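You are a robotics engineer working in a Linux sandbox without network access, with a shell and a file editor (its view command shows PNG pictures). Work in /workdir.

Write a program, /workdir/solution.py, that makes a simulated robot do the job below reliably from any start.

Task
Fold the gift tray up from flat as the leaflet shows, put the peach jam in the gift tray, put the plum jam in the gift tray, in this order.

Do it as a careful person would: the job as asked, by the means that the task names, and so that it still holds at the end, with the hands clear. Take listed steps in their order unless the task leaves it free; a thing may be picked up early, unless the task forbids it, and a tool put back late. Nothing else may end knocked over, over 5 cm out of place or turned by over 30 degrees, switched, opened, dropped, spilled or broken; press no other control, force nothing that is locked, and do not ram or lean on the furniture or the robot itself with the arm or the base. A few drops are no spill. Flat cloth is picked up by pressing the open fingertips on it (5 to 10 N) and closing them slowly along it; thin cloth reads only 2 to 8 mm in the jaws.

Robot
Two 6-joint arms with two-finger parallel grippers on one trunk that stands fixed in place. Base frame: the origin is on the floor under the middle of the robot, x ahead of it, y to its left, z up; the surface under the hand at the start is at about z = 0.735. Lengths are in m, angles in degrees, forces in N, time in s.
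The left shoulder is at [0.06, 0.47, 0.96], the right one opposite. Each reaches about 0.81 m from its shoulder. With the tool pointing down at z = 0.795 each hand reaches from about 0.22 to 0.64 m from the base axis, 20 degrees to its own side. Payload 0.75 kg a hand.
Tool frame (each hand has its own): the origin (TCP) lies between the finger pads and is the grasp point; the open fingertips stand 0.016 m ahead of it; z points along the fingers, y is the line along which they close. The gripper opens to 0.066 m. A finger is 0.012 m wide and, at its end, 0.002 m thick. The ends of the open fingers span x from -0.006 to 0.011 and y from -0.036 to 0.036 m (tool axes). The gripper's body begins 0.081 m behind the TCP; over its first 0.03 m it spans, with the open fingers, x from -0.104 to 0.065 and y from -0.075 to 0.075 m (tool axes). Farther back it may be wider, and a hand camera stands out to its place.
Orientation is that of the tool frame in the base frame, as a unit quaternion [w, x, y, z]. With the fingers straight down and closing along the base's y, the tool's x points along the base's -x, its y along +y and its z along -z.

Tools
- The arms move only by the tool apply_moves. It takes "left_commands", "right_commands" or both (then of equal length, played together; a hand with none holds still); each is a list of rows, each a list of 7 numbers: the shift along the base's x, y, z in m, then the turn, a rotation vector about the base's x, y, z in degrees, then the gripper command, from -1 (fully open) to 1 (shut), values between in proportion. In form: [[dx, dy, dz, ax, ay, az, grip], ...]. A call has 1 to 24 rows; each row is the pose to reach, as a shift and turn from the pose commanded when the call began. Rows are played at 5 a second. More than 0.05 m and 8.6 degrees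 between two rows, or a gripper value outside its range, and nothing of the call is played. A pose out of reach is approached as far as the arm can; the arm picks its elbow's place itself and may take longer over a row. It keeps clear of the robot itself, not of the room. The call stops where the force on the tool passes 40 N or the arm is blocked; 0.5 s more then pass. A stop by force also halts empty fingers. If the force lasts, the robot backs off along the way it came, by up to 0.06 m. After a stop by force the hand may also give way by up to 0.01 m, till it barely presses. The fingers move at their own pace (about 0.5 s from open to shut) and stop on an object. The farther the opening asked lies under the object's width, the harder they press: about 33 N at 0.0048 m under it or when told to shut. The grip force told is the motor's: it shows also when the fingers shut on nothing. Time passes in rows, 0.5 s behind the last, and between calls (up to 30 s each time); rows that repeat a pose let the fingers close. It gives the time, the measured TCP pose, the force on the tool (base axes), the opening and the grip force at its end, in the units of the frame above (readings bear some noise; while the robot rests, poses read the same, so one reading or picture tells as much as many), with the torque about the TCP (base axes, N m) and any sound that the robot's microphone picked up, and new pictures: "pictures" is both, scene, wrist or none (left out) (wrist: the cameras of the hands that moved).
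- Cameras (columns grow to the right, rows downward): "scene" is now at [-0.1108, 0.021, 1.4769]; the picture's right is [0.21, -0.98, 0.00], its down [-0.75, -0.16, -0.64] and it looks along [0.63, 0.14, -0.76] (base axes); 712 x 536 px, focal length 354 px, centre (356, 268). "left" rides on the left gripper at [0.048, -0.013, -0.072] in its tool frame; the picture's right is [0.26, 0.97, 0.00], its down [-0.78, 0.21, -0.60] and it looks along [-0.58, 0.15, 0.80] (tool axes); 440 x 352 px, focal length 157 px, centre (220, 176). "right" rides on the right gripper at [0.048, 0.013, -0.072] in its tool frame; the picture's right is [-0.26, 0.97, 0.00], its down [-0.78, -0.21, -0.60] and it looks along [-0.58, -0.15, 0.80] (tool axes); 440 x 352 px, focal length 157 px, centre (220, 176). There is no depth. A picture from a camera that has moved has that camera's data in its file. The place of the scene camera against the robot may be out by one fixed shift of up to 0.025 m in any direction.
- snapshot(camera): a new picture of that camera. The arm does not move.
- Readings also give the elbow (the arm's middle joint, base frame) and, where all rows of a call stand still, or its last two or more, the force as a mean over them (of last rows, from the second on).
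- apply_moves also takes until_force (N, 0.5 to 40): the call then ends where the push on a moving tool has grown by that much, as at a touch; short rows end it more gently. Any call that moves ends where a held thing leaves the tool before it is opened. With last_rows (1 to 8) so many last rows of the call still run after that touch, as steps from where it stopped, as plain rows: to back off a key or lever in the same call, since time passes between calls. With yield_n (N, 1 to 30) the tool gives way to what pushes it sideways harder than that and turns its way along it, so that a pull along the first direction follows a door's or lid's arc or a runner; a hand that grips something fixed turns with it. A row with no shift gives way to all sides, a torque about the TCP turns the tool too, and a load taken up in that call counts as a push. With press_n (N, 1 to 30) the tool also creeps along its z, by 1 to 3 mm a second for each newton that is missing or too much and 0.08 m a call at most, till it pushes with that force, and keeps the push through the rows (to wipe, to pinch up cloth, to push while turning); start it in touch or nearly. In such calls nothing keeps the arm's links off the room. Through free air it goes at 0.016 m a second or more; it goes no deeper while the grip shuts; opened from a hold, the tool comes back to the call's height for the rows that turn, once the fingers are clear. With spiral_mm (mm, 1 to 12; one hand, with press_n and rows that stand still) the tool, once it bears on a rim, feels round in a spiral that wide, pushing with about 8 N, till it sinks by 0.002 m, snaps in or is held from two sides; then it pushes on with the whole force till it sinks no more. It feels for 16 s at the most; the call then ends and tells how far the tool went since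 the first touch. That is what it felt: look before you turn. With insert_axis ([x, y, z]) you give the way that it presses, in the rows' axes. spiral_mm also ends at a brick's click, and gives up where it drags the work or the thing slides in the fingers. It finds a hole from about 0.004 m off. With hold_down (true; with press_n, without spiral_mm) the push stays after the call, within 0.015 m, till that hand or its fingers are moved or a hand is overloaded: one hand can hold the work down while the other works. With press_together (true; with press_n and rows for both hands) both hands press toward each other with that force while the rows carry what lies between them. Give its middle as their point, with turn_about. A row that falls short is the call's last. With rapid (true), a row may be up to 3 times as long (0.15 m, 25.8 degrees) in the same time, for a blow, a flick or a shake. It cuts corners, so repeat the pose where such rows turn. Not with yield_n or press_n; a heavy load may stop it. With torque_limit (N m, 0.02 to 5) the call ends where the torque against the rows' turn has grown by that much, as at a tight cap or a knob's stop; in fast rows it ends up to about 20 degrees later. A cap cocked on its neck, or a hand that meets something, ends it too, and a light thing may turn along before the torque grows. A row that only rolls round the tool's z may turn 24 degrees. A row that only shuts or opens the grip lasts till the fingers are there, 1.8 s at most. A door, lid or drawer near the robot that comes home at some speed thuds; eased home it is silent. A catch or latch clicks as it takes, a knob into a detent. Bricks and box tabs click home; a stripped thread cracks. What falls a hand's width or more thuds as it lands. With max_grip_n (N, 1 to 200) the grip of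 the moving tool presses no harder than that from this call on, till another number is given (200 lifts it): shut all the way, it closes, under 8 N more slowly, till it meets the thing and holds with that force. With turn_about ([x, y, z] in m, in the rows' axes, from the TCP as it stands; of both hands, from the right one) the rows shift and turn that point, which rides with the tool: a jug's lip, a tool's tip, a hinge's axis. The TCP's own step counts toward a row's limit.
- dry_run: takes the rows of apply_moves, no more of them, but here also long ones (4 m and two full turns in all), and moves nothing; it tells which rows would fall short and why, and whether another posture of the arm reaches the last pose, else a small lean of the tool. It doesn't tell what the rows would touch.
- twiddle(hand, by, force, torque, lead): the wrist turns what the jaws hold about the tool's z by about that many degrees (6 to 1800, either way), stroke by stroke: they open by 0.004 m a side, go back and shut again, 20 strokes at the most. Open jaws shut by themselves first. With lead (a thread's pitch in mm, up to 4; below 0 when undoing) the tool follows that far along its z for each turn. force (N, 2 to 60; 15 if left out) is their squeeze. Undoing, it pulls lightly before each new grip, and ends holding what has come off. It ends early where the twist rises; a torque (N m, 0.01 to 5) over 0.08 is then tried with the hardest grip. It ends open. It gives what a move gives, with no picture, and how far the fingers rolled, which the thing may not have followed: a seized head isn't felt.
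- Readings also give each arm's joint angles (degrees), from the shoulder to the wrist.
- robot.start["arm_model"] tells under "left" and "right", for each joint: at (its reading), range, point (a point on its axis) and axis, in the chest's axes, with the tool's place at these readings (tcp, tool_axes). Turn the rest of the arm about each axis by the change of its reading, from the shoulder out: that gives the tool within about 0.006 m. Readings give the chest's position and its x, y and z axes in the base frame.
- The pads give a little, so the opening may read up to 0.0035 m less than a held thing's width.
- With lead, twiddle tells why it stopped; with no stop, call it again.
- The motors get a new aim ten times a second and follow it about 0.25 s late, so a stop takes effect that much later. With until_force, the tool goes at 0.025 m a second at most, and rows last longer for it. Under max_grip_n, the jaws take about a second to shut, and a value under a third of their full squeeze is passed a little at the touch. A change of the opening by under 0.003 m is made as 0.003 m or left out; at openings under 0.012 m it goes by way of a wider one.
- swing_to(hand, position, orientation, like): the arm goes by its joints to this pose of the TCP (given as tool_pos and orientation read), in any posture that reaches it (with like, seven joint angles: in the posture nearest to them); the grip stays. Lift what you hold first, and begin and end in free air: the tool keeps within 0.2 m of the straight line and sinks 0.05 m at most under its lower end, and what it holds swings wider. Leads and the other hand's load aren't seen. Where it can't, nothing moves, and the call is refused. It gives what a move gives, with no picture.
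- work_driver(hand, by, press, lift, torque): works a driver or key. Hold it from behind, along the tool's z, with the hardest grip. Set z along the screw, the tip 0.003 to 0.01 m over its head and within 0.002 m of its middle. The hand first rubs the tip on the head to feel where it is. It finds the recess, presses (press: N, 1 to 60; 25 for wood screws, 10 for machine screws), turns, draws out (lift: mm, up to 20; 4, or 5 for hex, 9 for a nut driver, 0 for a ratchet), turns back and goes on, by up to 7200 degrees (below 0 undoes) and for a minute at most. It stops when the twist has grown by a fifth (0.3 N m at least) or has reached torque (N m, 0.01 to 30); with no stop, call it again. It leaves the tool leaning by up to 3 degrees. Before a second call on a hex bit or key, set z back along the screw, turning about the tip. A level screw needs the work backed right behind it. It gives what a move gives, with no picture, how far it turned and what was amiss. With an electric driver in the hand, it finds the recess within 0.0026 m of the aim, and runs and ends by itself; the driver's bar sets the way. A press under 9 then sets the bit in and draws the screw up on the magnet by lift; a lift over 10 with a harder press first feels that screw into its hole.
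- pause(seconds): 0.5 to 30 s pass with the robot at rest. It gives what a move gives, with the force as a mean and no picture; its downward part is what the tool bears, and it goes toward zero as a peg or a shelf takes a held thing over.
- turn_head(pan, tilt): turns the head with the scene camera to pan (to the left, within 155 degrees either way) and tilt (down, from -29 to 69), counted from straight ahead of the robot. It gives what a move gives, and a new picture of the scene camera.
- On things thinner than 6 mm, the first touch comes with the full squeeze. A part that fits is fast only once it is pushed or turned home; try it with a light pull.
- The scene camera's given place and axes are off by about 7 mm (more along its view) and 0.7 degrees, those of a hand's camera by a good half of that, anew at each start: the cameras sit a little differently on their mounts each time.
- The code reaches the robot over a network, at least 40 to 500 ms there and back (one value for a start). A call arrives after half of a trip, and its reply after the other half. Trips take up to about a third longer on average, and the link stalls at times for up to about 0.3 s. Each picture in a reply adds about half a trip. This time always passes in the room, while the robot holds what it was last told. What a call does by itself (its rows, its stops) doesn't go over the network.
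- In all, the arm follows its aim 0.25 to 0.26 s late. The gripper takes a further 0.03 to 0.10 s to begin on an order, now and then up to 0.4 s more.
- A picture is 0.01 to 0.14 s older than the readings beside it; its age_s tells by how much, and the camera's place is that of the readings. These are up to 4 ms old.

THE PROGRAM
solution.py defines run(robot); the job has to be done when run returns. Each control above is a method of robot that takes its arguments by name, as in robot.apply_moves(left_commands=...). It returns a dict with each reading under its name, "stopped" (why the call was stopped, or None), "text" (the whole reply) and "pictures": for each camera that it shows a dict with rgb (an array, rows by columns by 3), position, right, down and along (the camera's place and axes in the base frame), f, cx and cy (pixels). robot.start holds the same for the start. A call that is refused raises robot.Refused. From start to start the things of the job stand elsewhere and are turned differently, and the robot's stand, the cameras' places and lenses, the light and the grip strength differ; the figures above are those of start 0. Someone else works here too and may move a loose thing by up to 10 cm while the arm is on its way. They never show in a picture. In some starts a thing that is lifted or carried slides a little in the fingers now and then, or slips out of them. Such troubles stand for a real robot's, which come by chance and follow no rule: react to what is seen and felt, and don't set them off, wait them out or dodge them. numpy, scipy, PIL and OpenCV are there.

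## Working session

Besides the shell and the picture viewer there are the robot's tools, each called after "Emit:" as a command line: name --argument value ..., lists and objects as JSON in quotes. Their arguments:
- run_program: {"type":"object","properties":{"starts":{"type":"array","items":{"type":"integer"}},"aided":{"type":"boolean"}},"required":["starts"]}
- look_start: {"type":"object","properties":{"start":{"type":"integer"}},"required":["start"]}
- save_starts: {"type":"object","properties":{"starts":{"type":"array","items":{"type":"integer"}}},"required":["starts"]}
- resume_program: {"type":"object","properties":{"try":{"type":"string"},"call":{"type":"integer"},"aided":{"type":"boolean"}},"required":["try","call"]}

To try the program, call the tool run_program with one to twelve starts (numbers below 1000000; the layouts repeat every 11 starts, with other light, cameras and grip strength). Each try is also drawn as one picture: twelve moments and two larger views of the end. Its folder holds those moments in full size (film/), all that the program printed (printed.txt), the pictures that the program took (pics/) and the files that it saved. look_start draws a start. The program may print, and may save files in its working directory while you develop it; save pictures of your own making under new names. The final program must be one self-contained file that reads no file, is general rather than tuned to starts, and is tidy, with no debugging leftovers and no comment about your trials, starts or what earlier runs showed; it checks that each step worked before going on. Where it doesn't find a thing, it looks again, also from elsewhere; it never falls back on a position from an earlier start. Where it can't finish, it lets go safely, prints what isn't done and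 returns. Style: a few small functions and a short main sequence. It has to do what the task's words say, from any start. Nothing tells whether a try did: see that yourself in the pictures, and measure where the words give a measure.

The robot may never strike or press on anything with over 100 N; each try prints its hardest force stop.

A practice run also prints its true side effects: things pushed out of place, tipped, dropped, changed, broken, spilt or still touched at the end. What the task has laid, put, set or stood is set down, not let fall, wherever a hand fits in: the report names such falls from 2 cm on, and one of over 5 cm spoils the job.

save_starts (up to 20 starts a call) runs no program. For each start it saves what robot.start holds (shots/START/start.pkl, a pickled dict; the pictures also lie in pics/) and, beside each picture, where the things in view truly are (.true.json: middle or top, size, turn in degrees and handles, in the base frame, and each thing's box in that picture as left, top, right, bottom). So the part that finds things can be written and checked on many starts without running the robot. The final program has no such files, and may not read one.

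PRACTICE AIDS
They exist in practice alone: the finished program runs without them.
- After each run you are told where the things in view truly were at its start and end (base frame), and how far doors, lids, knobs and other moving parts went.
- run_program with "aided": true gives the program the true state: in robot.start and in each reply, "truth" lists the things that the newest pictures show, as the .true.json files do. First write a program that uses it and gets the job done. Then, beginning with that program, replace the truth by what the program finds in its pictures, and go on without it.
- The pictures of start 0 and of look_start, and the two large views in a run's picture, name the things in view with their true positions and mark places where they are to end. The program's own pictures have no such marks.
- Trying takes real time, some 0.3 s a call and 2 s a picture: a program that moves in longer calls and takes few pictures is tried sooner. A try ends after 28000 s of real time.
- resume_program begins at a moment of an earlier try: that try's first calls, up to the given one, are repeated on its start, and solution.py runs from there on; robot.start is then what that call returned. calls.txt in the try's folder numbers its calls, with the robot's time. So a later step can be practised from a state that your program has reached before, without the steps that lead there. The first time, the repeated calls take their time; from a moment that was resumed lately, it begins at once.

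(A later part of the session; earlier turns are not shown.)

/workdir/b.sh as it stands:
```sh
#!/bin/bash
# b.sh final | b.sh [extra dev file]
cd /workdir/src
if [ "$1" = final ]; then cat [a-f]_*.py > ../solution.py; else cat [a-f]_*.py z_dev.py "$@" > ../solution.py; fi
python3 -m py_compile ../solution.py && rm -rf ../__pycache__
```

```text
truly, parts that move: gift tray left back ear turns from 90 (shut) to 0 (open) degrees: 0 at the start, -31.2 to 145.3 on the way, 89.5 at the end; gift tray back wall turns from 90 (shut) to 0 (open) degrees: -0 at the start, -0 to 147.7 on the way, 89.4 at the end; gift tray left outer wall turns from 90 (shut) to 0 (open) degrees: 0 at the start, 0 to 90.5 on the way, 89.5 at the end; gift tray left wall top turns from 90 (shut) to 0 (open) degrees: -0 at the start, -0 to 99.3 on the way, 82.7 at the end; gift tray left inner wall turns from 90 (shut) to 0 (open) degrees: -0 at the start, -0 to 109.4 on the way, 96.5 at the end; gift tray left front ear turns from 90 (shut) to 0 (open) degrees: -0 at the start, -44.3 to 138.8 on the way, 89.5 at the end; gift tray front wall turns from 90 (shut) to 0 (open) degrees: -0 at the start, -0 to 150.8 on the way, 90.1 at the end; gift tray right back ear turns from 90 (shut) to 0 (open) degrees: -0 at the start, -31.2 to 145.5 on the way, 89.5 at the end
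All done.

start 379327: the program ran to its end; ended at 990 s after 421 calls; force stops 0; side effects: none; picture: runs/107_start379327/film.png
truly, at the start (base frame, m): gift tray middle [0.482, -0.06, 0.736], turned -79.0 degrees; peach jam middle [0.546, 0.294, 0.782], turned 128.0 degrees; gift tray inside top [0.486, -0.059, 0.738], turned -79.0 degrees; plum jam middle [0.451, 0.239, 0.782], turned 108.0 degrees; gift tray front wall middle [0.401, -0.076, 0.736], turned to -0.0 degrees (shut 90.0, open 0.0); gift tray right front ear middle [0.424, -0.188, 0.736], turned to -0.0 degrees (shut 90.0, open 0.0); gift tray left front ear middle [0.38, 0.037, 0.736], turned to -0.0 degrees (shut 90.0, open 0.0); gift tray right outer wall middle [0.505, -0.178, 0.736], turned to 0.0 degrees (shut 90.0, open 0.0); gift tray left outer wall middle [0.459, 0.058, 0.736], turned to 0.0 degrees (shut 90.0, open 0.0); gift tray right wall top middle [0.511, -0.207, 0.736], turned to -0.0 degrees (shut 90.0, open 0.0); gift tray left wall top middle [0.453, 0.087, 0.736], turned to -0.0 degrees (shut 90.0, open 0.0); gift tray right inner wall middle [0.517, -0.236, 0.736], turned to -0.0 degrees (shut 90.0, open 0.0); gift tray back wall middle [0.564, -0.044, 0.736], turned to -0.0 degrees (shut 90.0, open 0.0); gift tray left inner wall middle [0.448, 0.116, 0.736], turned to -0.0 degrees (shut 90.0, open 0.0); gift tray right back ear middle [0.584, -0.157, 0.736], turned to -0.0 degrees (shut 90.0, open 0.0); gift tray left back ear middle [0.54, 0.068, 0.736], turned to 0.0 degrees (shut 90.0, open 0.0)
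truly, at the end (base frame, m): gift tray middle [0.348, -0.051, 0.736], turned -90.0 degrees; peach jam middle [0.546, 0.294, 0.782], turned 128.0 degrees; gift tray inside top [0.352, -0.051, 0.738], turned -90.0 degrees; plum jam middle [0.451, 0.239, 0.782], turned 108.0 degrees; gift tray right inner wall middle [0.348, -0.194, 0.801], turned to 1.4 degrees (shut 90.0, open 0.0); gift tray right wall top middle [0.348, -0.187, 0.772], turned to 35.7 degrees (shut 90.0, open 0.0); small jam board middle [0.499, 0.266, 0.741], turned 120.0 degrees; gift tray right outer wall middle [0.348, -0.165, 0.753], turned to 37.9 degrees (shut 90.0, open 0.0); gift tray right back ear middle [0.381, -0.142, 0.762], turned to 85.3 degrees (shut 90.0, open 0.0); gift tray right front ear middle [0.316, -0.142, 0.762], turned to 85.5 degrees (shut 90.0, open 0.0); gift tray left wall top middle [0.348, 0.04, 0.79], turned to 88.5 degrees (shut 90.0, open 0.0); gift tray back wall middle [0.405, -0.05, 0.763], turned to 88.4 degrees (shut 90.0, open 0.0); gift tray front wall middle [0.291, -0.051, 0.763], turned to 90.2 degrees (shut 90.0, open 0.0); gift tray left outer wall middle [0.348, 0.043, 0.763], turned to 89.4 degrees (shut 90.0, open 0.0); gift tray left inner wall middle [0.348, 0.036, 0.764], turned to 90.7 degrees (shut 90.0, open 0.0); gift tray left front ear middle [0.316, 0.039, 0.762], turned to 89.5 degrees (shut 90.0, open 0.0)
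truly, parts that move: gift tray front wall turns from 90 (shut) to 0 (open) degrees: -0 at the start, -0 to 148.9 on the way, 90.2 at the end; gift tray right front ear turns from 90 (shut) to 0 (open) degrees: -0 at the start, -36.6 to 134.4 on the way, 85.5 at the end; gift tray left front ear turns from 90 (shut) to 0 (open) degrees: -0 at the start, -36.6 to 137.1 on the way, 89.5 at the end; gift tray right outer wall turns from 90 (shut) to 0 (open) degrees: 0 at the start, 0 to 74.5 on the way, 37.9 at the end; gift tray left outer wall turns from 90 (shut) to 0 (open) degrees: 0 at the start, 0 to 90.5 on the way, 89.4 at the end; gift tray right wall top turns from 90 (shut) to 0 (open) degrees: -0 at the start, -0 to 65 on the way, 35.7 at the end; gift tray left wall top turns from 90 (shut) to 0 (open) degrees: -0 at the start, -0.1 to 99.4 on the way, 88.5 at the end; gift tray right inner wall turns from 90 (shut) to 0 (open) degrees: -0 at the start, -0 to 14 on the way, 1.4 at the end
Beginning anew: the tray is not as expected
Beginning anew: the tray is not as expected
Beginning anew: the tray is not as expected
Beginning anew: the tray is not as expected
Beginning anew: the tray is not as expected
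Beginning anew: the tray is not as expected
Beginning anew: the tray is not as expected
Beginning anew: the tray is not as expected
Beginning anew: the tray is not as expected
Beginning anew: the tray is not as expected
Beginning anew: the tray is not as expected
Beginning anew: the tray is not as expected
Beginning anew: the tray is not as expected
Beginning anew: the tray is not as expected
Beginning anew: the tray is not as expected
Not done: fold the gift tray; put the peach jam in the tray; put the plum jam in the tray

start 367778: the program ran to its end; ended at 607 s after 275 calls; force stops 0; side effects: none; picture: runs/107_start367778/film.png
truly, at the start (base frame, m): gift tray middle [0.496, -0.041, 0.736], turned -59.0 degrees; peach jam middle [0.385, 0.29, 0.782], turned -121.0 degrees; gift tray inside top [0.5, -0.039, 0.738], turned -59.0 degrees; plum jam middle [0.47, 0.22, 0.782], turned -141.0 degrees; small jam board middle [0.428, 0.255, 0.741], turned -129.0 degrees; gift tray left inner wall middle [0.404, 0.113, 0.736], turned to -0.0 degrees (shut 90.0, open 0.0); gift tray left wall top middle [0.419, 0.087, 0.736], turned to -0.0 degrees (shut 90.0, open 0.0); gift tray left outer wall middle [0.435, 0.062, 0.736], turned to 0.0 degrees (shut 90.0, open 0.0); gift tray left back ear middle [0.508, 0.099, 0.736], turned to 0.0 degrees (shut 90.0, open 0.0); gift tray left front ear middle [0.367, 0.015, 0.736], turned to -0.0 degrees (shut 90.0, open 0.0); gift tray back wall middle [0.568, 0.002, 0.736], turned to -0.0 degrees (shut 90.0, open 0.0); gift tray front wall middle [0.425, -0.084, 0.736], turned to -0.0 degrees (shut 90.0, open 0.0)
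truly, at the end (base frame, m): gift tray middle [0.342, -0.05, 0.736], turned -91.0 degrees; peach jam middle [0.346, -0.089, 0.773], turned -155.0 degrees; gift tray inside top [0.346, -0.05, 0.738], turned -91.0 degrees; plum jam middle [0.345, -0.015, 0.773], turned -169.0 degrees; small jam board middle [0.428, 0.255, 0.741], turned -129.0 degrees; gift tray right wall top middle [0.34, -0.14, 0.789], turned to 89.2 degrees (shut 90.0, open 0.0); gift tray right outer wall middle [0.34, -0.143, 0.763], turned to 89.5 degrees (shut 90.0, open 0.0); gift tray right inner wall middle [0.34, -0.136, 0.763], turned to 90.0 degrees (shut 90.0, open 0.0); gift tray right front ear middle [0.308, -0.139, 0.761], turned to 89.5 degrees (shut 90.0, open 0.0); gift tray left wall top middle [0.344, 0.04, 0.79], turned to 87.7 degrees (shut 90.0, open 0.0); gift tray back wall middle [0.399, -0.051, 0.763], turned to 89.4 degrees (shut 90.0, open 0.0); gift tray left outer wall middle [0.344, 0.044, 0.763], turned to 89.5 degrees (shut 90.0, open 0.0); gift tray front wall middle [0.286, -0.048, 0.763], turned to 90.3 degrees (shut 90.0, open 0.0)
truly, parts that move: gift tray left inner wall turns from 90 (shut) to 0 (open) degrees: -0 at the start, -0 to 109.9 on the way, 91.5 at the end; gift tray left wall top turns from 90 (shut) to 0 (open) degrees: -0 at the start, -0 to 99.1 on the way, 87.7 at the end; gift tray left outer wall turns from 90 (shut) to 0 (open) degrees: 0 at the start, 0 to 90.5 on the way, 89.5 at the end; gift tray left back ear turns from 90 (shut) to 0 (open) degrees: 0 at the start, -73.4 to 146.2 on the way, 89.5 at the end; gift tray left front ear turns from 90 (shut) to 0 (open) degrees: -0 at the start, -51.2 to 137.9 on the way, 89.5 at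 the end; gift tray back wall turns from 90 (shut) to 0 (open) degrees: -0 at the start, -0 to 159.3 on the way, 89.4 at the end; gift tray front wall turns from 90 (shut) to 0 (open) degrees: -0 at the start, -0 to 152.6 on the way, 90.3 at the end; gift tray right front ear turns from 90 (shut) to 0 (open) degrees: -0 at the start, -51.2 to 134 on the way, 89.5 at the end
All done.

start 730163: the program ran to its end; ended at 554 s after 293 calls; force stops 0; side effects: none; picture: runs/107_start730163/film.png
truly, at the start (base frame, m): gift tray middle [0.441, -0.145, 0.736], turned 56.0 degrees; peach jam middle [0.42, 0.238, 0.782], turned -74.0 degrees; gift tray inside top [0.438, -0.143, 0.738], turned 56.0 degrees; plum jam middle [0.529, 0.253, 0.782], turned -94.0 degrees; gift tray left outer wall middle [0.374, -0.244, 0.736], turned to 0.0 degrees (shut 90.0, open 0.0); gift tray left back ear middle [0.309, -0.194, 0.736], turned to 0.0 degrees (shut 90.0, open 0.0); gift tray back wall middle [0.373, -0.098, 0.736], turned to -0.0 degrees (shut 90.0, open 0.0); gift tray left wall top middle [0.357, -0.269, 0.736], turned to -0.0 degrees (shut 90.0, open 0.0); gift tray left inner wall middle [0.341, -0.293, 0.736], turned to -0.0 degrees (shut 90.0, open 0.0); gift tray left front ear middle [0.445, -0.286, 0.736], turned to -0.0 degrees (shut 90.0, open 0.0); gift tray front wall middle [0.51, -0.192, 0.736], turned to -0.0 degrees (shut 90.0, open 0.0); small jam board middle [0.475, 0.245, 0.741], turned -82.0 degrees; gift tray right back ear middle [0.438, -0.004, 0.736], turned to -0.0 degrees (shut 90.0, open 0.0); gift tray right outer wall middle [0.509, -0.046, 0.736], turned to 0.0 degrees (shut 90.0, open 0.0); gift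 tray right front ear middle [0.573, -0.096, 0.736], turned to -0.0 degrees (shut 90.0, open 0.0); gift tray right wall top middle [0.526, -0.021, 0.736], turned to -0.0 degrees (shut 90.0, open 0.0)
truly, at the end (base frame, m): gift tray middle [0.345, -0.046, 0.736], turned -90.0 degrees; peach jam middle [0.344, -0.075, 0.773], turned -100.0 degrees; gift tray inside top [0.349, -0.046, 0.738], turned -90.0 degrees; plum jam middle [0.349, -0.008, 0.773], turned -124.0 degrees; small jam board middle [0.475, 0.245, 0.741], turned -82.0 degrees; gift tray right wall top middle [0.344, -0.136, 0.79], turned to 88.2 degrees (shut 90.0, open 0.0); gift tray right outer wall middle [0.344, -0.139, 0.763], turned to 89.5 degrees (shut 90.0, open 0.0); gift tray right inner wall middle [0.344, -0.132, 0.764], turned to 91.0 degrees (shut 90.0, open 0.0); gift tray right front ear middle [0.313, -0.135, 0.762], turned to 89.5 degrees (shut 90.0, open 0.0); gift tray left wall top middle [0.346, 0.045, 0.79], turned to 87.0 degrees (shut 90.0, open 0.0); gift tray left outer wall middle [0.346, 0.048, 0.763], turned to 89.5 degrees (shut 90.0, open 0.0); gift tray back wall middle [0.402, -0.046, 0.763], turned to 89.4 degrees (shut 90.0, open 0.0); gift tray left inner wall middle [0.346, 0.041, 0.764], turned to 92.2 degrees (shut 90.0, open 0.0); gift tray front wall middle [0.289, -0.045, 0.763], turned to 90.2 degrees (shut 90.0, open 0.0)
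truly, parts that move: gift tray left outer wall turns from 90 (shut) to 0 (open) degrees: 0 at the start, 0 to 90.5 on the way, 89.5 at the end; gift tray left back ear turns from 90 (shut) to 0 (open) degrees: 0 at the start, -70.8 to 148 on the way, 89.5 at the end; gift tray back wall turns from 90 (shut) to 0 (open) degrees: -0 at the start, -0 to 158.5 on the way, 89.4 at the end; gift tray left wall top turns from 90 (shut) to 0 (open) degrees: -0 at the start, -0 to 99.4 on the way, 87 at the end; gift tray left inner wall turns from 90 (shut) to 0 (open) degrees: -0 at the start, -0 to 109 on the way, 92.2 at the end; gift tray left front ear turns from 90 (shut) to 0 (open) degrees: -0 at the start, -56.2 to 138.5 on the way, 89.5 at the end; gift tray front wall turns from 90 (shut) to 0 (open) degrees: -0 at the start, -0 to 154.1 on the way, 90.2 at the end; gift tray right back ear turns from 90 (shut) to 0 (open) degrees: -0 at the start, -70.8 to 145.7 on the way, 89.5 at the end
Beginning anew: stopped in row 6 (left hand): the held thing left the tool; the commanded pose is now the measured one
All done.

start 124856: the program ran to its end; ended at 623 s after 283 calls; force stops 0; side effects: none; picture: runs/107_start124856/film.png
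truly, at the start (base frame, m): gift tray middle [0.468, -0.049, 0.736], turned 126.0 degrees; peach jam middle [0.601, 0.229, 0.782], turned 91.0 degrees; gift tray inside top [0.465, -0.052, 0.738], turned 126.0 degrees; plum jam middle [0.492, 0.242, 0.782], turned 71.0 degrees; gift tray back wall middle [0.401, -0.099, 0.736], turned to -0.0 degrees (shut 90.0, open 0.0); gift tray right back ear middle [0.334, -0.006, 0.736], turned to -0.0 degrees (shut 90.0, open 0.0); gift tray left back ear middle [0.47, -0.19, 0.736], turned to 0.0 degrees (shut 90.0, open 0.0); gift tray right outer wall middle [0.397, 0.047, 0.736], turned to 0.0 degrees (shut 90.0, open 0.0); gift tray right inner wall middle [0.362, 0.095, 0.736], turned to -0.0 degrees (shut 90.0, open 0.0); gift tray right wall top middle [0.379, 0.071, 0.736], turned to -0.0 degrees (shut 90.0, open 0.0); gift tray left outer wall middle [0.539, -0.146, 0.736], turned to 0.0 degrees (shut 90.0, open 0.0); gift tray right front ear middle [0.466, 0.091, 0.736], turned to -0.0 degrees (shut 90.0, open 0.0); small jam board middle [0.546, 0.236, 0.741], turned 83.0 degrees; gift tray left wall top middle [0.557, -0.17, 0.736], turned to -0.0 degrees (shut 90.0, open 0.0); gift tray front wall middle [0.535, 0.0, 0.736], turned to -0.0 degrees (shut 90.0, open 0.0); gift tray left inner wall middle [0.574, -0.194, 0.736], turned to -0.0 degrees (shut 90.0, open 0.0)
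truly, at the end (base frame, m): gift tray middle [0.349, -0.054, 0.736], turned 90.0 degrees; peach jam middle [0.349, -0.088, 0.773], turned 51.0 degrees; gift tray inside top [0.345, -0.054, 0.738], turned 90.0 degrees; plum jam middle [0.348, -0.017, 0.773], turned 39.0 degrees; gift tray left wall top middle [0.349, -0.144, 0.79], turned to 87.4 degrees (shut 90.0, open 0.0); small jam board middle [0.546, 0.236, 0.741], turned 83.0 degrees; gift tray left outer wall middle [0.349, -0.147, 0.763], turned to 89.5 degrees (shut 90.0, open 0.0); gift tray left inner wall middle [0.349, -0.14, 0.764], turned to 91.8 degrees (shut 90.0, open 0.0); gift tray left back ear middle [0.317, -0.144, 0.761], turned to 89.5 degrees (shut 90.0, open 0.0); gift tray right wall top middle [0.35, 0.036, 0.79], turned to 88.1 degrees (shut 90.0, open 0.0); gift tray right outer wall middle [0.35, 0.04, 0.763], turned to 89.5 degrees (shut 90.0, open 0.0); gift tray front wall middle [0.406, -0.054, 0.763], turned to 89.4 degrees (shut 90.0, open 0.0); gift tray right inner wall middle [0.35, 0.033, 0.764], turned to 91.2 degrees (shut 90.0, open 0.0); gift tray back wall middle [0.293, -0.053, 0.763], turned to 90.4 degrees (shut 90.0, open 0.0)
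truly, parts that move: gift tray back wall turns from 90 (shut) to 0 (open) degrees: -0 at the start, -0 to 152.5 on the way, 90.4 at the end; gift tray right back ear turns from 90 (shut) to 0 (open) degrees: -0 at the start, -50.8 to 137.2 on the way, 89.5 at the end; gift tray left back ear turns from 90 (shut) to 0 (open) degrees: 0 at the start, -50.8 to 134.2 on the way, 89.5 at the end; gift tray right outer wall turns from 90 (shut) to 0 (open) degrees: 0 at the start, 0 to 90.5 on the way, 89.5 at the end; gift tray right inner wall turns from 90 (shut) to 0 (open) degrees: -0 at the start, -0 to 108.9 on the way, 91.2 at the end; gift tray right wall top turns from 90 (shut) to 0 (open) degrees: -0 at the start, -0.1 to 99.3 on the way, 88.1 at the end; gift tray left outer wall turns from 90 (shut) to 0 (open) degrees: 0 at the start, 0 to 90.5 on the way, 89.5 at the end; gift tray right front ear turns from 90 (shut) to 0 (open) degrees: -0 at the start, -69.2 to 147.1 on the way, 89.5 at the end
All done.

start 941233: the program ran to its end; ended at 590 s after 339 calls; force stops 0; side effects: none; picture: runs/107_start941233/film.png
truly, at the start (base frame, m): gift tray middle [0.42, -0.04, 0.736], turned 162.0 degrees; peach jam middle [0.447, 0.326, 0.782], turned -121.0 degrees; gift tray inside top [0.419, -0.044, 0.738], turned 162.0 degrees; plum jam middle [0.532, 0.256, 0.782], turned -141.0 degrees; gift tray right back ear middle [0.286, -0.082, 0.736], turned to -0.0 degrees (shut 90.0, open 0.0); gift tray back wall middle [0.394, -0.119, 0.736], turned to -0.0 degrees (shut 90.0, open 0.0); gift tray right outer wall middle [0.306, -0.003, 0.736], turned to 0.0 degrees (shut 90.0, open 0.0); gift tray right wall top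 middle [0.278, 0.007, 0.736], turned to -0.0 degrees (shut 90.0, open 0.0); gift tray right inner wall middle [0.25, 0.016, 0.736], turned to -0.0 degrees (shut 90.0, open 0.0); gift tray right front ear middle [0.337, 0.073, 0.736], turned to -0.0 degrees (shut 90.0, open 0.0); gift tray front wall middle [0.447, 0.039, 0.736], turned to -0.0 degrees (shut 90.0, open 0.0); small jam board middle [0.49, 0.291, 0.741], turned -129.0 degrees; gift tray left back ear middle [0.503, -0.154, 0.736], turned to 0.0 degrees (shut 90.0, open 0.0); gift tray left outer wall middle [0.534, -0.078, 0.736], turned to 0.0 degrees (shut 90.0, open 0.0); gift tray left wall top middle [0.562, -0.088, 0.736], turned to -0.0 degrees (shut 90.0, open 0.0); gift tray left front ear middle [0.555, 0.001, 0.736], turned to -0.0 degrees (shut 90.0, open 0.0)
truly, at the end (base frame, m): gift tray middle [0.349, -0.042, 0.736], turned 91.0 degrees; peach jam middle [0.447, 0.326, 0.782], turned -121.0 degrees; gift tray inside top [0.345, -0.042, 0.738], turned 91.0 degrees; plum jam middle [0.532, 0.256, 0.782], turned -141.0 degrees; small jam board middle [0.49, 0.291, 0.741], turned -129.0 degrees; gift tray left wall top middle [0.351, -0.132, 0.79], turned to 86.1 degrees (shut 90.0, open 0.0); gift tray left outer wall middle [0.351, -0.135, 0.763], turned to 89.5 degrees (shut 90.0, open 0.0); gift tray left inner wall middle [0.351, -0.128, 0.764], turned to 93.1 degrees (shut 90.0, open 0.0); gift tray right wall top middle [0.347, 0.048, 0.79], turned to 88.6 degrees (shut 90.0, open 0.0); gift tray right outer wall middle [0.347, 0.052, 0.763], turned to 89.5 degrees (shut 90.0, open 0.0); gift tray right inner wall middle [0.347, 0.045, 0.764], turned to 90.7 degrees (shut 90.0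, open 0.0); gift tray front wall middle [0.406, -0.04, 0.763], turned to 89.4 degrees (shut 90.0, open 0.0); gift tray back wall middle [0.293, -0.043, 0.763], turned to 90.2 degrees (shut 90.0, open 0.0)
truly, parts that move: gift tray right back ear turns from 90 (shut) to 0 (open) degrees: -0 at the start, -48.4 to 139.7 on the way, 89.5 at the end; gift tray back wall turns from 90 (shut) to 0 (open) degrees: -0 at the start, -0 to 151.9 on the way, 90.2 at the end; gift tray right outer wall turns from 90 (shut) to 0 (open) degrees: 0 at the start, 0 to 90.5 on the way, 89.5 at the end; gift tray right wall top turns from 90 (shut) to 0 (open) degrees: -0 at the start, -0.1 to 99 on the way, 88.6 at the end; gift tray right inner wall turns from 90 (shut) to 0 (open) degrees: -0 at the start, -0 to 101.4 on the way, 90.7 at the end; gift tray right front ear turns from 90 (shut) to 0 (open) degrees: -0 at the start, -70 to 146.7 on the way, 89.5 at the end; gift tray front wall turns from 90 (shut) to 0 (open) degrees: -0 at the start, -0 to 158.2 on the way, 89.4 at the end; gift tray left back ear turns from 90 (shut) to 0 (open) degrees: 0 at the start, -48.4 to 138.3 on the way, 89.5 at the end
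Beginning anew: the tray has changed
Beginning anew: the peach jam is gone
Beginning anew: the peach jam is gone
Beginning anew: the peach jam is gone
Beginning anew: the peach jam is gone
Beginning anew: the peach jam is gone
Beginning anew: the peach jam is gone
Beginning anew: the peach jam is gone
Beginning anew: the peach jam is gone
Beginning anew: the peach jam is gone
Beginning anew: the peach jam is gone
Beginning anew: the peach jam is gone
Beginning anew: the peach jam is gone
Beginning anew: the peach jam is gone
Beginning anew: the peach jam is gone
Beginning anew: the peach jam is gone
Not done: put the peach jam in the tray; put the plum jam in the tray

start 848152: the program ran to its end; ended at 597 s after 280 calls; force stops 0; side effects: none; picture: runs/107_start848152/film.png
truly, at the start (base frame, m): gift tray middle [0.451, -0.083, 0.736], turned 97.0 degrees; peach jam middle [0.389, 0.352, 0.782], turned -138.0 degrees; gift tray inside top [0.447, -0.084, 0.738], turned 97.0 degrees; plum jam middle [0.451, 0.261, 0.782], turned -158.0 degrees; gift tray back wall middle [0.369, -0.094, 0.736], turned to -0.0 degrees (shut 90.0, open 0.0); gift tray right back ear middle [0.355, 0.02, 0.736], turned to -0.0 degrees (shut 90.0, open 0.0); small jam board middle [0.42, 0.306, 0.741], turned -146.0 degrees; gift tray right outer wall middle [0.436, 0.036, 0.736], turned to 0.0 degrees (shut 90.0, open 0.0); gift tray left back ear middle [0.385, -0.207, 0.736], turned to 0.0 degrees (shut 90.0, open 0.0); gift tray right wall top middle [0.432, 0.066, 0.736], turned to -0.0 degrees (shut 90.0, open 0.0); gift tray right inner wall middle [0.428, 0.095, 0.736], turned to -0.0 degrees (shut 90.0, open 0.0); gift tray left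 outer wall middle [0.467, -0.202, 0.736], turned to 0.0 degrees (shut 90.0, open 0.0); gift tray front wall middle [0.534, -0.072, 0.736], turned to -0.0 degrees (shut 90.0, open 0.0); gift tray right front ear middle [0.517, 0.041, 0.736], turned to -0.0 degrees (shut 90.0, open 0.0); gift tray left wall top middle [0.47, -0.232, 0.736], turned to -0.0 degrees (shut 90.0, open 0.0); gift tray left front ear middle [0.547, -0.186, 0.736], turned to -0.0 degrees (shut 90.0, open 0.0)
truly, at the end (base frame, m): gift tray middle [0.353, -0.042, 0.736], turned 89.0 degrees; peach jam middle [0.352, -0.081, 0.773], turned 179.0 degrees; gift tray inside top [0.349, -0.042, 0.738], turned 89.0 degrees; plum jam middle [0.352, -0.001, 0.773], turned 175.0 degrees; small jam board middle [0.42, 0.307, 0.741], turned -146.0 degrees; gift tray left wall top middle [0.353, -0.133, 0.79], turned to 87.7 degrees (shut 90.0, open 0.0); gift tray left outer wall middle [0.353, -0.136, 0.763], turned to 89.5 degrees (shut 90.0, open 0.0); gift tray left inner wall middle [0.353, -0.129, 0.764], turned to 91.5 degrees (shut 90.0, open 0.0); gift tray left back ear middle [0.321, -0.132, 0.761], turned to 89.5 degrees (shut 90.0, open 0.0); gift tray right wall top middle [0.354, 0.048, 0.789], turned to 89.8 degrees (shut 90.0, open 0.0); gift tray right outer wall middle [0.354, 0.051, 0.763], turned to 89.5 degrees (shut 90.0, open 0.0); gift tray right inner wall middle [0.354, 0.044, 0.763], turned to 89.4 degrees (shut 90.0, open 0.0); gift tray front wall middle [0.41, -0.043, 0.763], turned to 89.4 degrees (shut 90.0, open 0.0); gift tray back wall middle [0.297, -0.042, 0.763], turned to 90.3 degrees (shut 90.0, open 0.0)
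truly, parts that move: gift tray back wall turns from 90 (shut) to 0 (open) degrees: -0 at the start, -0 to 152.6 on the way, 90.3 at the end; gift tray right back ear turns from 90 (shut) to 0 (open) degrees: -0 at the start, -51 to 139.5 on the way, 89.5 at the end; gift tray right outer wall turns from 90 (shut) to 0 (open) degrees: 0 at the start, 0 to 90.5 on the way, 89.5 at the end; gift tray left back ear turns from 90 (shut) to 0 (open) degrees: 0 at the start, -51 to 134.1 on the way, 89.5 at the end; gift tray right wall top turns from 90 (shut) to 0 (open) degrees: -0 at the start, -0.1 to 99.2 on the way, 89.8 at the end; gift tray right inner wall turns from 90 (shut) to 0 (open) degrees: -0 at the start, -0 to 101.2 on the way, 89.4 at the end; gift tray left outer wall turns from 90 (shut) to 0 (open) degrees: 0 at the start, 0 to 90.3 on the way, 89.5 at the end; gift tray front wall turns from 90 (shut) to 0 (open) degrees: -0 at the start, -0 to 158.5 on the way, 89.4 at the end
All done.

start 965270: the program ran to its end; ended at 630 s after 289 calls; force stops 0; side effects: none; picture: runs/107_start965270/film.png
truly, at the start (base frame, m): gift tray middle [0.451, -0.143, 0.736], turned -86.0 degrees; peach jam middle [0.42, 0.232, 0.782], turned -79.0 degrees; gift tray inside top [0.455, -0.143, 0.738], turned -86.0 degrees; plum jam middle [0.529, 0.239, 0.782], turned -99.0 degrees; gift tray front wall middle [0.368, -0.148, 0.736], turned to -0.0 degrees (shut 90.0, open 0.0); gift tray left front ear middle [0.363, -0.034, 0.736], turned to -0.0 degrees (shut 90.0, open 0.0); gift tray right front ear middle [0.377, -0.263, 0.736], turned to -0.0 degrees (shut 90.0, open 0.0); gift tray left outer wall middle [0.444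, -0.023, 0.736], turned to 0.0 degrees (shut 90.0, open 0.0); gift tray right outer wall middle [0.459, -0.263, 0.736], turned to 0.0 degrees (shut 90.0, open 0.0); gift tray left wall top middle [0.442, 0.006, 0.736], turned to -0.0 degrees (shut 90.0, open 0.0); small jam board middle [0.475, 0.235, 0.741], turned -87.0 degrees; gift tray left inner wall middle [0.44, 0.036, 0.736], turned to -0.0 degrees (shut 90.0, open 0.0); gift tray right wall top middle [0.46, -0.293, 0.736], turned to -0.0 degrees (shut 90.0, open 0.0); gift tray back wall middle [0.534, -0.138, 0.736], turned to -0.0 degrees (shut 90.0, open 0.0); gift tray right inner wall middle [0.462, -0.322, 0.736], turned to -0.0 degrees (shut 90.0, open 0.0); gift tray left back ear middle [0.526, -0.024, 0.736], turned to 0.0 degrees (shut 90.0, open 0.0)
truly, at the end (base frame, m): gift tray middle [0.348, -0.051, 0.736], turned -91.0 degrees; peach jam middle [0.347, -0.086, 0.773], turned -109.0 degrees; gift tray inside top [0.352, -0.051, 0.738], turned -91.0 degrees; plum jam middle [0.347, -0.01, 0.773], turned -128.0 degrees; small jam board middle [0.474, 0.235, 0.741], turned -87.0 degrees; gift tray right wall top middle [0.346, -0.141, 0.789], turned to 89.1 degrees (shut 90.0, open 0.0); gift tray right outer wall middle [0.346, -0.145, 0.763], turned to 89.5 degrees (shut 90.0, open 0.0); gift tray right inner wall middle [0.346, -0.138, 0.764], turned to 90.2 degrees (shut 90.0, open 0.0); gift tray right front ear middle [0.315, -0.141, 0.761], turned to 89.5 degrees (shut 90.0, open 0.0); gift tray left wall top middle [0.349, 0.039, 0.79], turned to 87.5 degrees (shut 90.0, open 0.0); gift tray left outer wall middle [0.349, 0.042, 0.763], turned to 89.5 degrees (shut 90.0, open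 0.0); gift tray back wall middle [0.404, -0.052, 0.763], turned to 89.4 degrees (shut 90.0, open 0.0); gift tray left inner wall middle [0.349, 0.035, 0.764], turned to 91.7 degrees (shut 90.0, open 0.0); gift tray front wall middle [0.291, -0.05, 0.763], turned to 90.5 degrees (shut 90.0, open 0.0)
truly, parts that move: gift tray front wall turns from 90 (shut) to 0 (open) degrees: -0 at the start, -0 to 155.5 on the way, 90.5 at the end; gift tray left front ear turns from 90 (shut) to 0 (open) degrees: -0 at the start, -61.1 to 137.1 on the way, 89.5 at the end; gift tray right front ear turns from 90 (shut) to 0 (open) degrees: -0 at the start, -61.1 to 134.5 on the way, 89.5 at the end; gift tray left outer wall turns from 90 (shut) to 0 (open) degrees: 0 at the start, 0 to 90.5 on the way, 89.5 at the end; gift tray right outer wall turns from 90 (shut) to 0 (open) degrees: 0 at the start, 0 to 90.5 on the way, 89.5 at the end; gift tray left wall top turns from 90 (shut) to 0 (open) degrees: -0 at the start, -0 to 99.3 on the way, 87.5 at the end; gift tray left inner wall turns from 90 (shut) to 0 (open) degrees: -0 at the start, -0 to 109.4 on the way, 91.7 at the end; gift tray right wall top turns from 90 (shut) to 0 (open) degrees: -0 at the start, -0 to 98.7 on the way, 89.1 at the end
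All done.

start 135519: the program ran to its end; ended at 560 s after 295 calls; force stops 1, the hardest at 40 N; side effects: none; picture: runs/107_start135519/film.png
truly, at the start (base frame, m): gift tray middle [0.462, -0.069, 0.736], turned -54.0 degrees; peach jam middle [0.392, 0.224, 0.782], turned -37.0 degrees; gift tray inside top [0.465, -0.067, 0.738], turned -54.0 degrees; plum jam middle [0.469, 0.303, 0.782], turned -57.0 degrees; small jam board middle [0.431, 0.263, 0.741], turned -45.0 degrees; gift tray front wall middle [0.395, -0.118, 0.736], turned to -0.0 degrees (shut 90.0, open 0.0); gift tray left front ear middle [0.328, -0.024, 0.736], turned to -0.0 degrees (shut 90.0, open 0.0); gift tray left inner wall middle [0.357, 0.076, 0.736], turned to -0.0 degrees (shut 90.0, open 0.0); gift tray left outer wall middle [0.391, 0.028, 0.736], turned to 0.0 degrees (shut 90.0, open 0.0); gift tray right front ear middle [0.463, -0.21, 0.736], turned to -0.0 degrees (shut 90.0, open 0.0); gift tray left wall top middle [0.374, 0.052, 0.736], turned to -0.0 degrees (shut 90.0, open 0.0); gift tray left back ear middle [0.461, 0.072, 0.736], turned to 0.0 degrees (shut 90.0, open 0.0); gift tray right outer wall middle [0.532, -0.166, 0.736], turned to 0.0 degrees (shut 90.0, open 0.0); gift tray back wall middle [0.529, -0.02, 0.736], turned to -0.0 degrees (shut 90.0, open 0.0); gift tray right wall top middle [0.55, -0.19, 0.736], turned to -0.0 degrees (shut 90.0, open 0.0); gift tray right inner wall middle [0.567, -0.214, 0.736], turned to -0.0 degrees (shut 90.0, open 0.0)
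truly, at the end (base frame, m): gift tray middle [0.347, -0.047, 0.736], turned -90.0 degrees; peach jam middle [0.348, -0.082, 0.773], turned -63.0 degrees; gift tray inside top [0.351, -0.047, 0.738], turned -90.0 degrees; plum jam middle [0.344, -0.003, 0.773], turned -93.0 degrees; small jam board middle [0.431, 0.263, 0.741], turned -45.0 degrees; gift tray right wall top middle [0.346, -0.137, 0.79], turned to 88.5 degrees (shut 90.0, open 0.0); gift tray right outer wall middle [0.346, -0.141, 0.763], turned to 89.5 degrees (shut 90.0, open 0.0); gift tray right inner wall middle [0.346, -0.133, 0.764], turned to 90.7 degrees (shut 90.0, open 0.0); gift tray right front ear middle [0.314, -0.137, 0.762], turned to 89.5 degrees (shut 90.0, open 0.0); gift tray left wall top middle [0.347, 0.043, 0.789], turned to 89.6 degrees (shut 90.0, open 0.0); gift tray left outer wall middle [0.347, 0.047, 0.763], turned to 89.5 degrees (shut 90.0, open 0.0); gift tray left inner wall middle [0.347, 0.039, 0.763], turned to 89.6 degrees (shut 90.0, open 0.0); gift tray back wall middle [0.403, -0.047, 0.763], turned to 89.4 degrees (shut 90.0, open 0.0); gift tray front wall middle [0.29, -0.047, 0.763], turned to 90.2 degrees (shut 90.0, open 0.0)
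truly, parts that move: gift tray front wall turns from 90 (shut) to 0 (open) degrees: -0 at the start, -0 to 151.6 on the way, 90.2 at the end; gift tray left front ear turns from 90 (shut) to 0 (open) degrees: -0 at the start, -47.1 to 139.2 on the way, 89.5 at the end; gift tray left inner wall turns from 90 (shut) to 0 (open) degrees: -0 at the start, -0 to 100.5 on the way, 89.6 at the end; gift tray left outer wall turns from 90 (shut) to 0 (open) degrees: 0 at the start, 0 to 90.5 on the way, 89.5 at the end; gift tray right front ear turns from 90 (shut) to 0 (open) degrees: -0 at the start, -47.1 to 133.9 on the way, 89.5 at the end; gift tray left wall top turns from 90 (shut) to 0 (open) degrees: -0 at the start, -0.1 to 99 on the way, 89.6 at the end; gift tray left back ear turns from 90 (shut) to 0 (open) degrees: 0 at the start, -71.1 to 147.4 on the way, 89.5 at the end; gift tray right outer wall turns from 90 (shut) to 0 (open) degrees: 0 at the start, 0 to 90.5 on the way, 89.5 at the end
Beginning anew: stopped in row 2 (right hand): the force on the tool passed its limit at 40 N (the readings are from after the stop); the commanded pose is now the measured one
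All done.
```

```bash
cd /workdir; for s in 379327 941233; do ls runs/107_start$s/pics | grep png | tr '\n' ' '; echo; echo; done; cat mont.py; f=$(ls runs/107_start941233/pics/*left*.json | tail -1); cat $f
```

```text
000_left.png 000_right.png 000_scene.png 003_scene.png 004_scene.png 008_scene.png 009_left.png 010_right.png 017_scene.png 018_left.png 019_right.png 028_scene.png 029_right.png 030_left.png 052_scene.png 053_right.png 074_scene.png 075_right.png 083_scene.png 084_right.png 089_scene.png 090_right.png 097_scene.png 098_right.png 101_scene.png 102_left.png 103_right.png 119_scene.png 120_left.png 127_scene.png 128_left.png 135_scene.png 136_left.png 140_scene.png 141_right.png 147_scene.png 148_right.png 151_scene.png 152_right.png 153_left.png 167_scene.png 168_left.png 169_right.png 172_scene.png 173_left.png 174_right.png 179_scene.png 182_scene.png 183_left.png 184_right.png 189_scene.png 192_scene.png 193_left.png 194_right.png 199_scene.png 201_scene.png 202_right.png 208_scene.png 209_right.png 212_scene.png 213_left.png 214_right.png 219_scene.png 222_scene.png 223_left.png 224_right.png 229_scene.png 232_scene.png 233_left.png 234_right.png 239_scene.png 241_scene.png 242_right.png 248_scene.png 249_right.png 252_scene.png 253_left.png 254_right.png 259_scene.png 262_scene.png 263_left.png 264_right.png 269_scene.png 272_scene.png 273_left.png 274_right.png 279_scene.png 281_scene.png 282_right.png 288_scene.png 289_right.png 292_scene.png 293_left.png 294_right.png 299_scene.png 302_scene.png 303_left.png 304_right.png 317_scene.png 318_left.png 319_right.png 322_scene.png 323_left.png 324_right.png 345_scene.png 346_left.png 366_scene.png 367_left.png 368_right.png 371_scene.png 372_right.png 373_left.png 387_scene.png 388_right.png 393_scene.png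 396_scene.png 397_right.png 398_left.png 403_scene.png 406_scene.png 407_right.png 408_left.png 413_scene.png 415_scene.png 416_right.png 422_scene.png 423_right.png 426_scene.png 427_right.png 428_left.png 434_scene.png 435_right.png 440_scene.png 443_scene.png 444_right.png 445_left.png 

000_left.png 000_right.png 000_scene.png 003_scene.png 004_scene.png 008_scene.png 009_left.png 010_right.png 016_scene.png 020_scene.png 021_left.png 022_right.png 027_scene.png 028_left.png 029_right.png 038_scene.png 039_right.png 040_left.png 060_scene.png 061_right.png 081_scene.png 082_right.png 090_scene.png 091_right.png 096_scene.png 097_right.png 104_scene.png 105_right.png 108_scene.png 109_left.png 110_right.png 126_scene.png 127_left.png 134_scene.png 135_left.png 142_scene.png 143_left.png 147_scene.png 148_right.png 154_scene.png 155_right.png 158_scene.png 159_right.png 160_left.png 174_scene.png 175_left.png 176_right.png 179_scene.png 180_left.png 181_right.png 195_scene.png 196_left.png 197_right.png 200_scene.png 201_left.png 202_right.png 224_scene.png 225_left.png 238_scene.png 239_left.png 240_right.png 243_scene.png 244_right.png 245_left.png 260_scene.png 261_right.png 276_scene.png 277_left.png 278_right.png 281_scene.png 282_scene.png 284_left.png 287_scene.png 288_scene.png 290_left.png 293_scene.png 294_scene.png 296_left.png 299_scene.png 300_scene.png 302_left.png 305_scene.png 306_scene.png 308_left.png 311_scene.png 312_scene.png 314_left.png 317_scene.png 318_scene.png 320_left.png 323_scene.png 324_scene.png 326_left.png 329_scene.png 330_scene.png 332_left.png 335_scene.png 336_scene.png 338_left.png 341_scene.png 342_scene.png 344_left.png 347_scene.png 348_scene.png 350_left.png 353_scene.png 354_scene.png 356_left.png 359_scene.png 360_scene.png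 362_left.png 365_scene.png 366_scene.png 368_left.png 

import sys
from PIL import Image, ImageDraw
# usage: mont.py out cols scale rot180 files...
out=sys.argv[1]; cols=int(sys.argv[2]); s=float(sys.argv[3]); rot=int(sys.argv[4]); fs=sys.argv[5:]
ims=[Image.open(f).convert('RGB') for f in fs]
ims=[i.rotate(180) if rot and i.size[0]==440 else i for i in ims]
ims=[i.resize((int(i.size[0]*s),int(i.size[1]*s)),Image.LANCZOS) for i in ims]
w=max(i.size[0] for i in ims); h=max(i.size[1] for i in ims)
M=Image.new('RGB',(w*cols,h*((len(ims)+cols-1)//cols)))
for k,i in enumerate(ims):
    ImageDraw.Draw(i).text((3,3),fs[k].split('/')[-1],fill=(255,255,0))
    M.paste(i,((k%cols)*w,(k//cols)*h))
M.save(out)
{"position": [0.3526, 0.3415, 0.9106], "right": [0.0484, 0.9911, -0.1238], "down": [0.5866, 0.072, 0.8067], "along": [0.8084, -0.1117, -0.578], "f": 156.8, "cx": 220.0, "cy": 176.0, "age_s": 0.048}
```

```bash
cd /workdir; mkdir -p /tmp/v; P=runs/107_start941233/pics; python3 mont.py /tmp/v/a.png 2 1.5 1 $P/284_left.png $P/368_left.png; P=runs/107_start379327/pics; python3 mont.py /tmp/v/b.png 3 1 1 $P/183_left.png $P/184_right.png $P/202_right.png $P/407_right.png $P/408_left.png $P/435_right.png
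```

```text
(no output)
```

View /tmp/v/a.png

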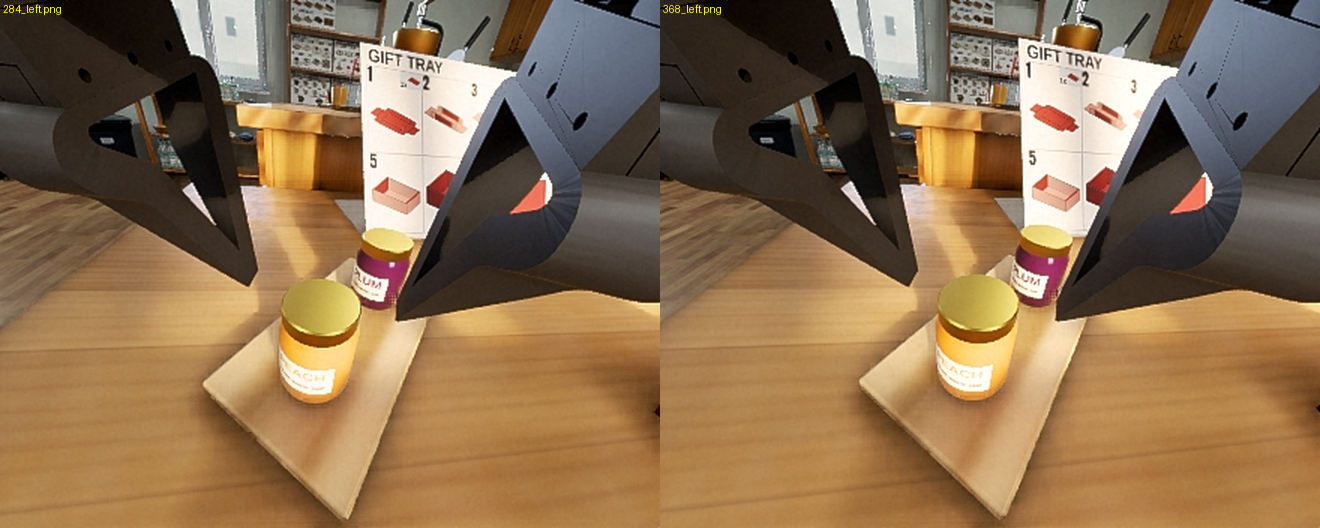

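View /tmp/v/b.png

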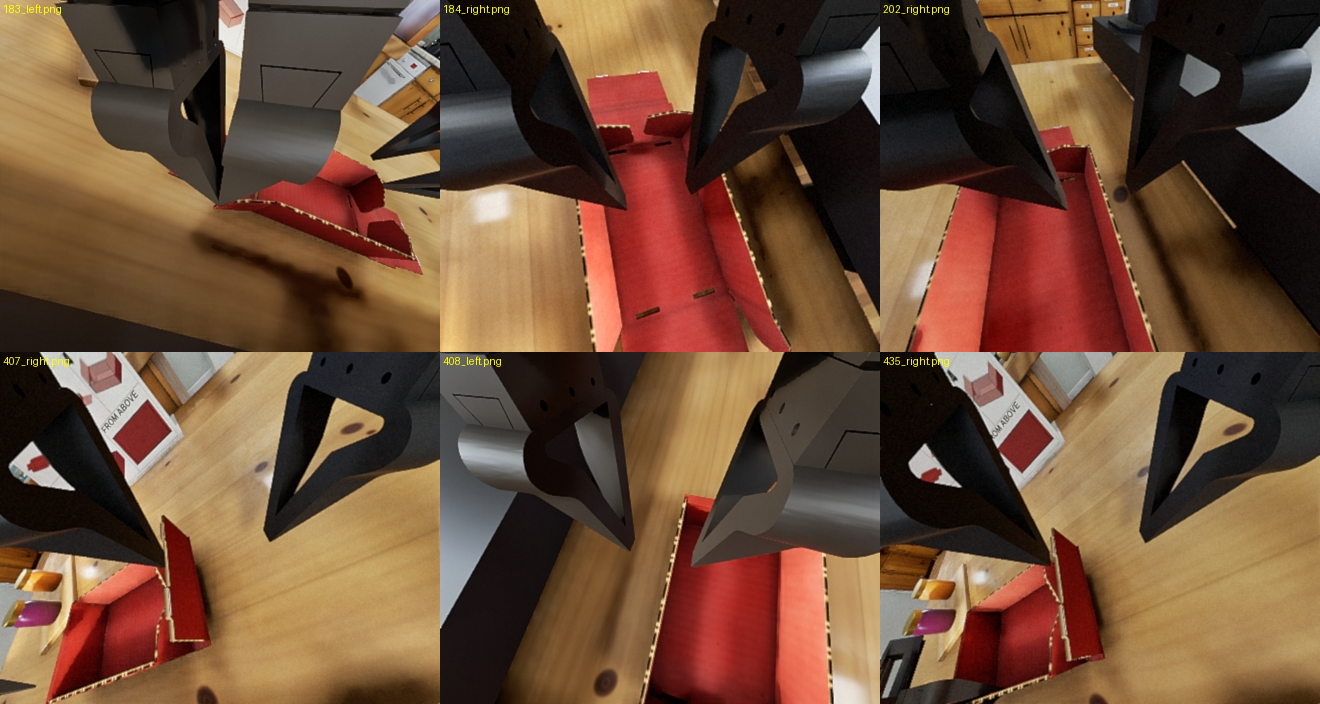

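```bash
cd /workdir; cp solution.py dev/final_v1.py; ./b.sh; cat v.sh tr.sh /tmp/c3.py /tmp/c4.py; du -sh runs; df -h /workdir | tail -1; nproc
```

```text
#!/bin/bash
# v.sh [run prefix or ""] [grep]: the log of a run; without a pattern only steps, looks and events
d=$(ls -d /workdir/runs/${1}* | tail -1); echo $d; cd $d
sed -E 's/ +/ /g; s/\[ /[/g; s/ \]/]/g' dbg.txt | grep -E "${2:-STEP|LOOK|TRUE|TROUBLE|!!|REFUSED|JAR}" | cut -c1-${W:-170}; tail -1 calls.txt; tail -4 printed.txt | cut -c1-200
#!/bin/bash
# tr.sh run [lines before] [max]: what led up to each trouble
W=400 /workdir/v.sh $1 "." | sed -E 's/ \[[-0-9. ]+\] \[[-0-9. ]+\]$//; s/ \(the readings.*//; s/: the force on the tool passed its limit at//; s/ e\+\+:.*e--:[-0-9]+//' | grep -v -E "^ TRUE|TROUBLE #[0-9]+ fold_tray" | grep -B${2:-4} -m${3:-4} TROUBLE | cut -c1-140
import glob,pickle,sys
exec(''.join(open('/workdir/src/'+f).read() for f in ('a_arm.py','b_tray.py')))
from multiprocessing import Pool
def one(p):
    b,views,tr=pickle.load(open(p,'rb')); B=Belief(); B.__dict__.update(b)
    views=[dict(v,**colour_maps(v['rgb'])) for v in views]
    mean,_=B.fine_fit(views,*B.rough_fit(views))
    return p,mean,agreement(views,mean),tr,len(views)
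if __name__=='__main__':
    P=[p for d in sorted(glob.glob('/workdir/runs/09[025]_*')+glob.glob('/workdir/runs/105_*')) for p in sorted(glob.glob(d+'/look*.pkl'))]
    with Pool() as pool: R=pool.map(one,P,chunksize=4)
    pickle.dump(R,open(sys.argv[1],'wb'))
import pickle,numpy as np,sys
np.set_printoptions(precision=3,suppress=True,linewidth=200)
O,N=(pickle.load(open(f,'rb')) for f in sys.argv[1:3])
for R in (O,N):
    A=np.array([r[2] for r in R]); print(np.percentile(A,[0,0.5,1,5,50],axis=0).T)
    E=np.array([r[1][:15]-r[3] for r in R if r[3] is not None and r[4]>1]); print(' rms',np.sqrt((E**2).mean(0))*np.r_[1000,1000,[1]*13])
for r in sorted(N,key=lambda r:min(r[2][0]-0.85,r[2][1]-0.75))[:8]: print(r[0][14:],np.round(r[2],2))
D=np.array([abs(o[1][:15]-n[1][:15]) for o,n in zip(O,N)]); print(D.max(0)*np.r_[1000,1000,[1]*13])
12G	runs
/dev/vda        252G   13G   69G  16% /
2
```

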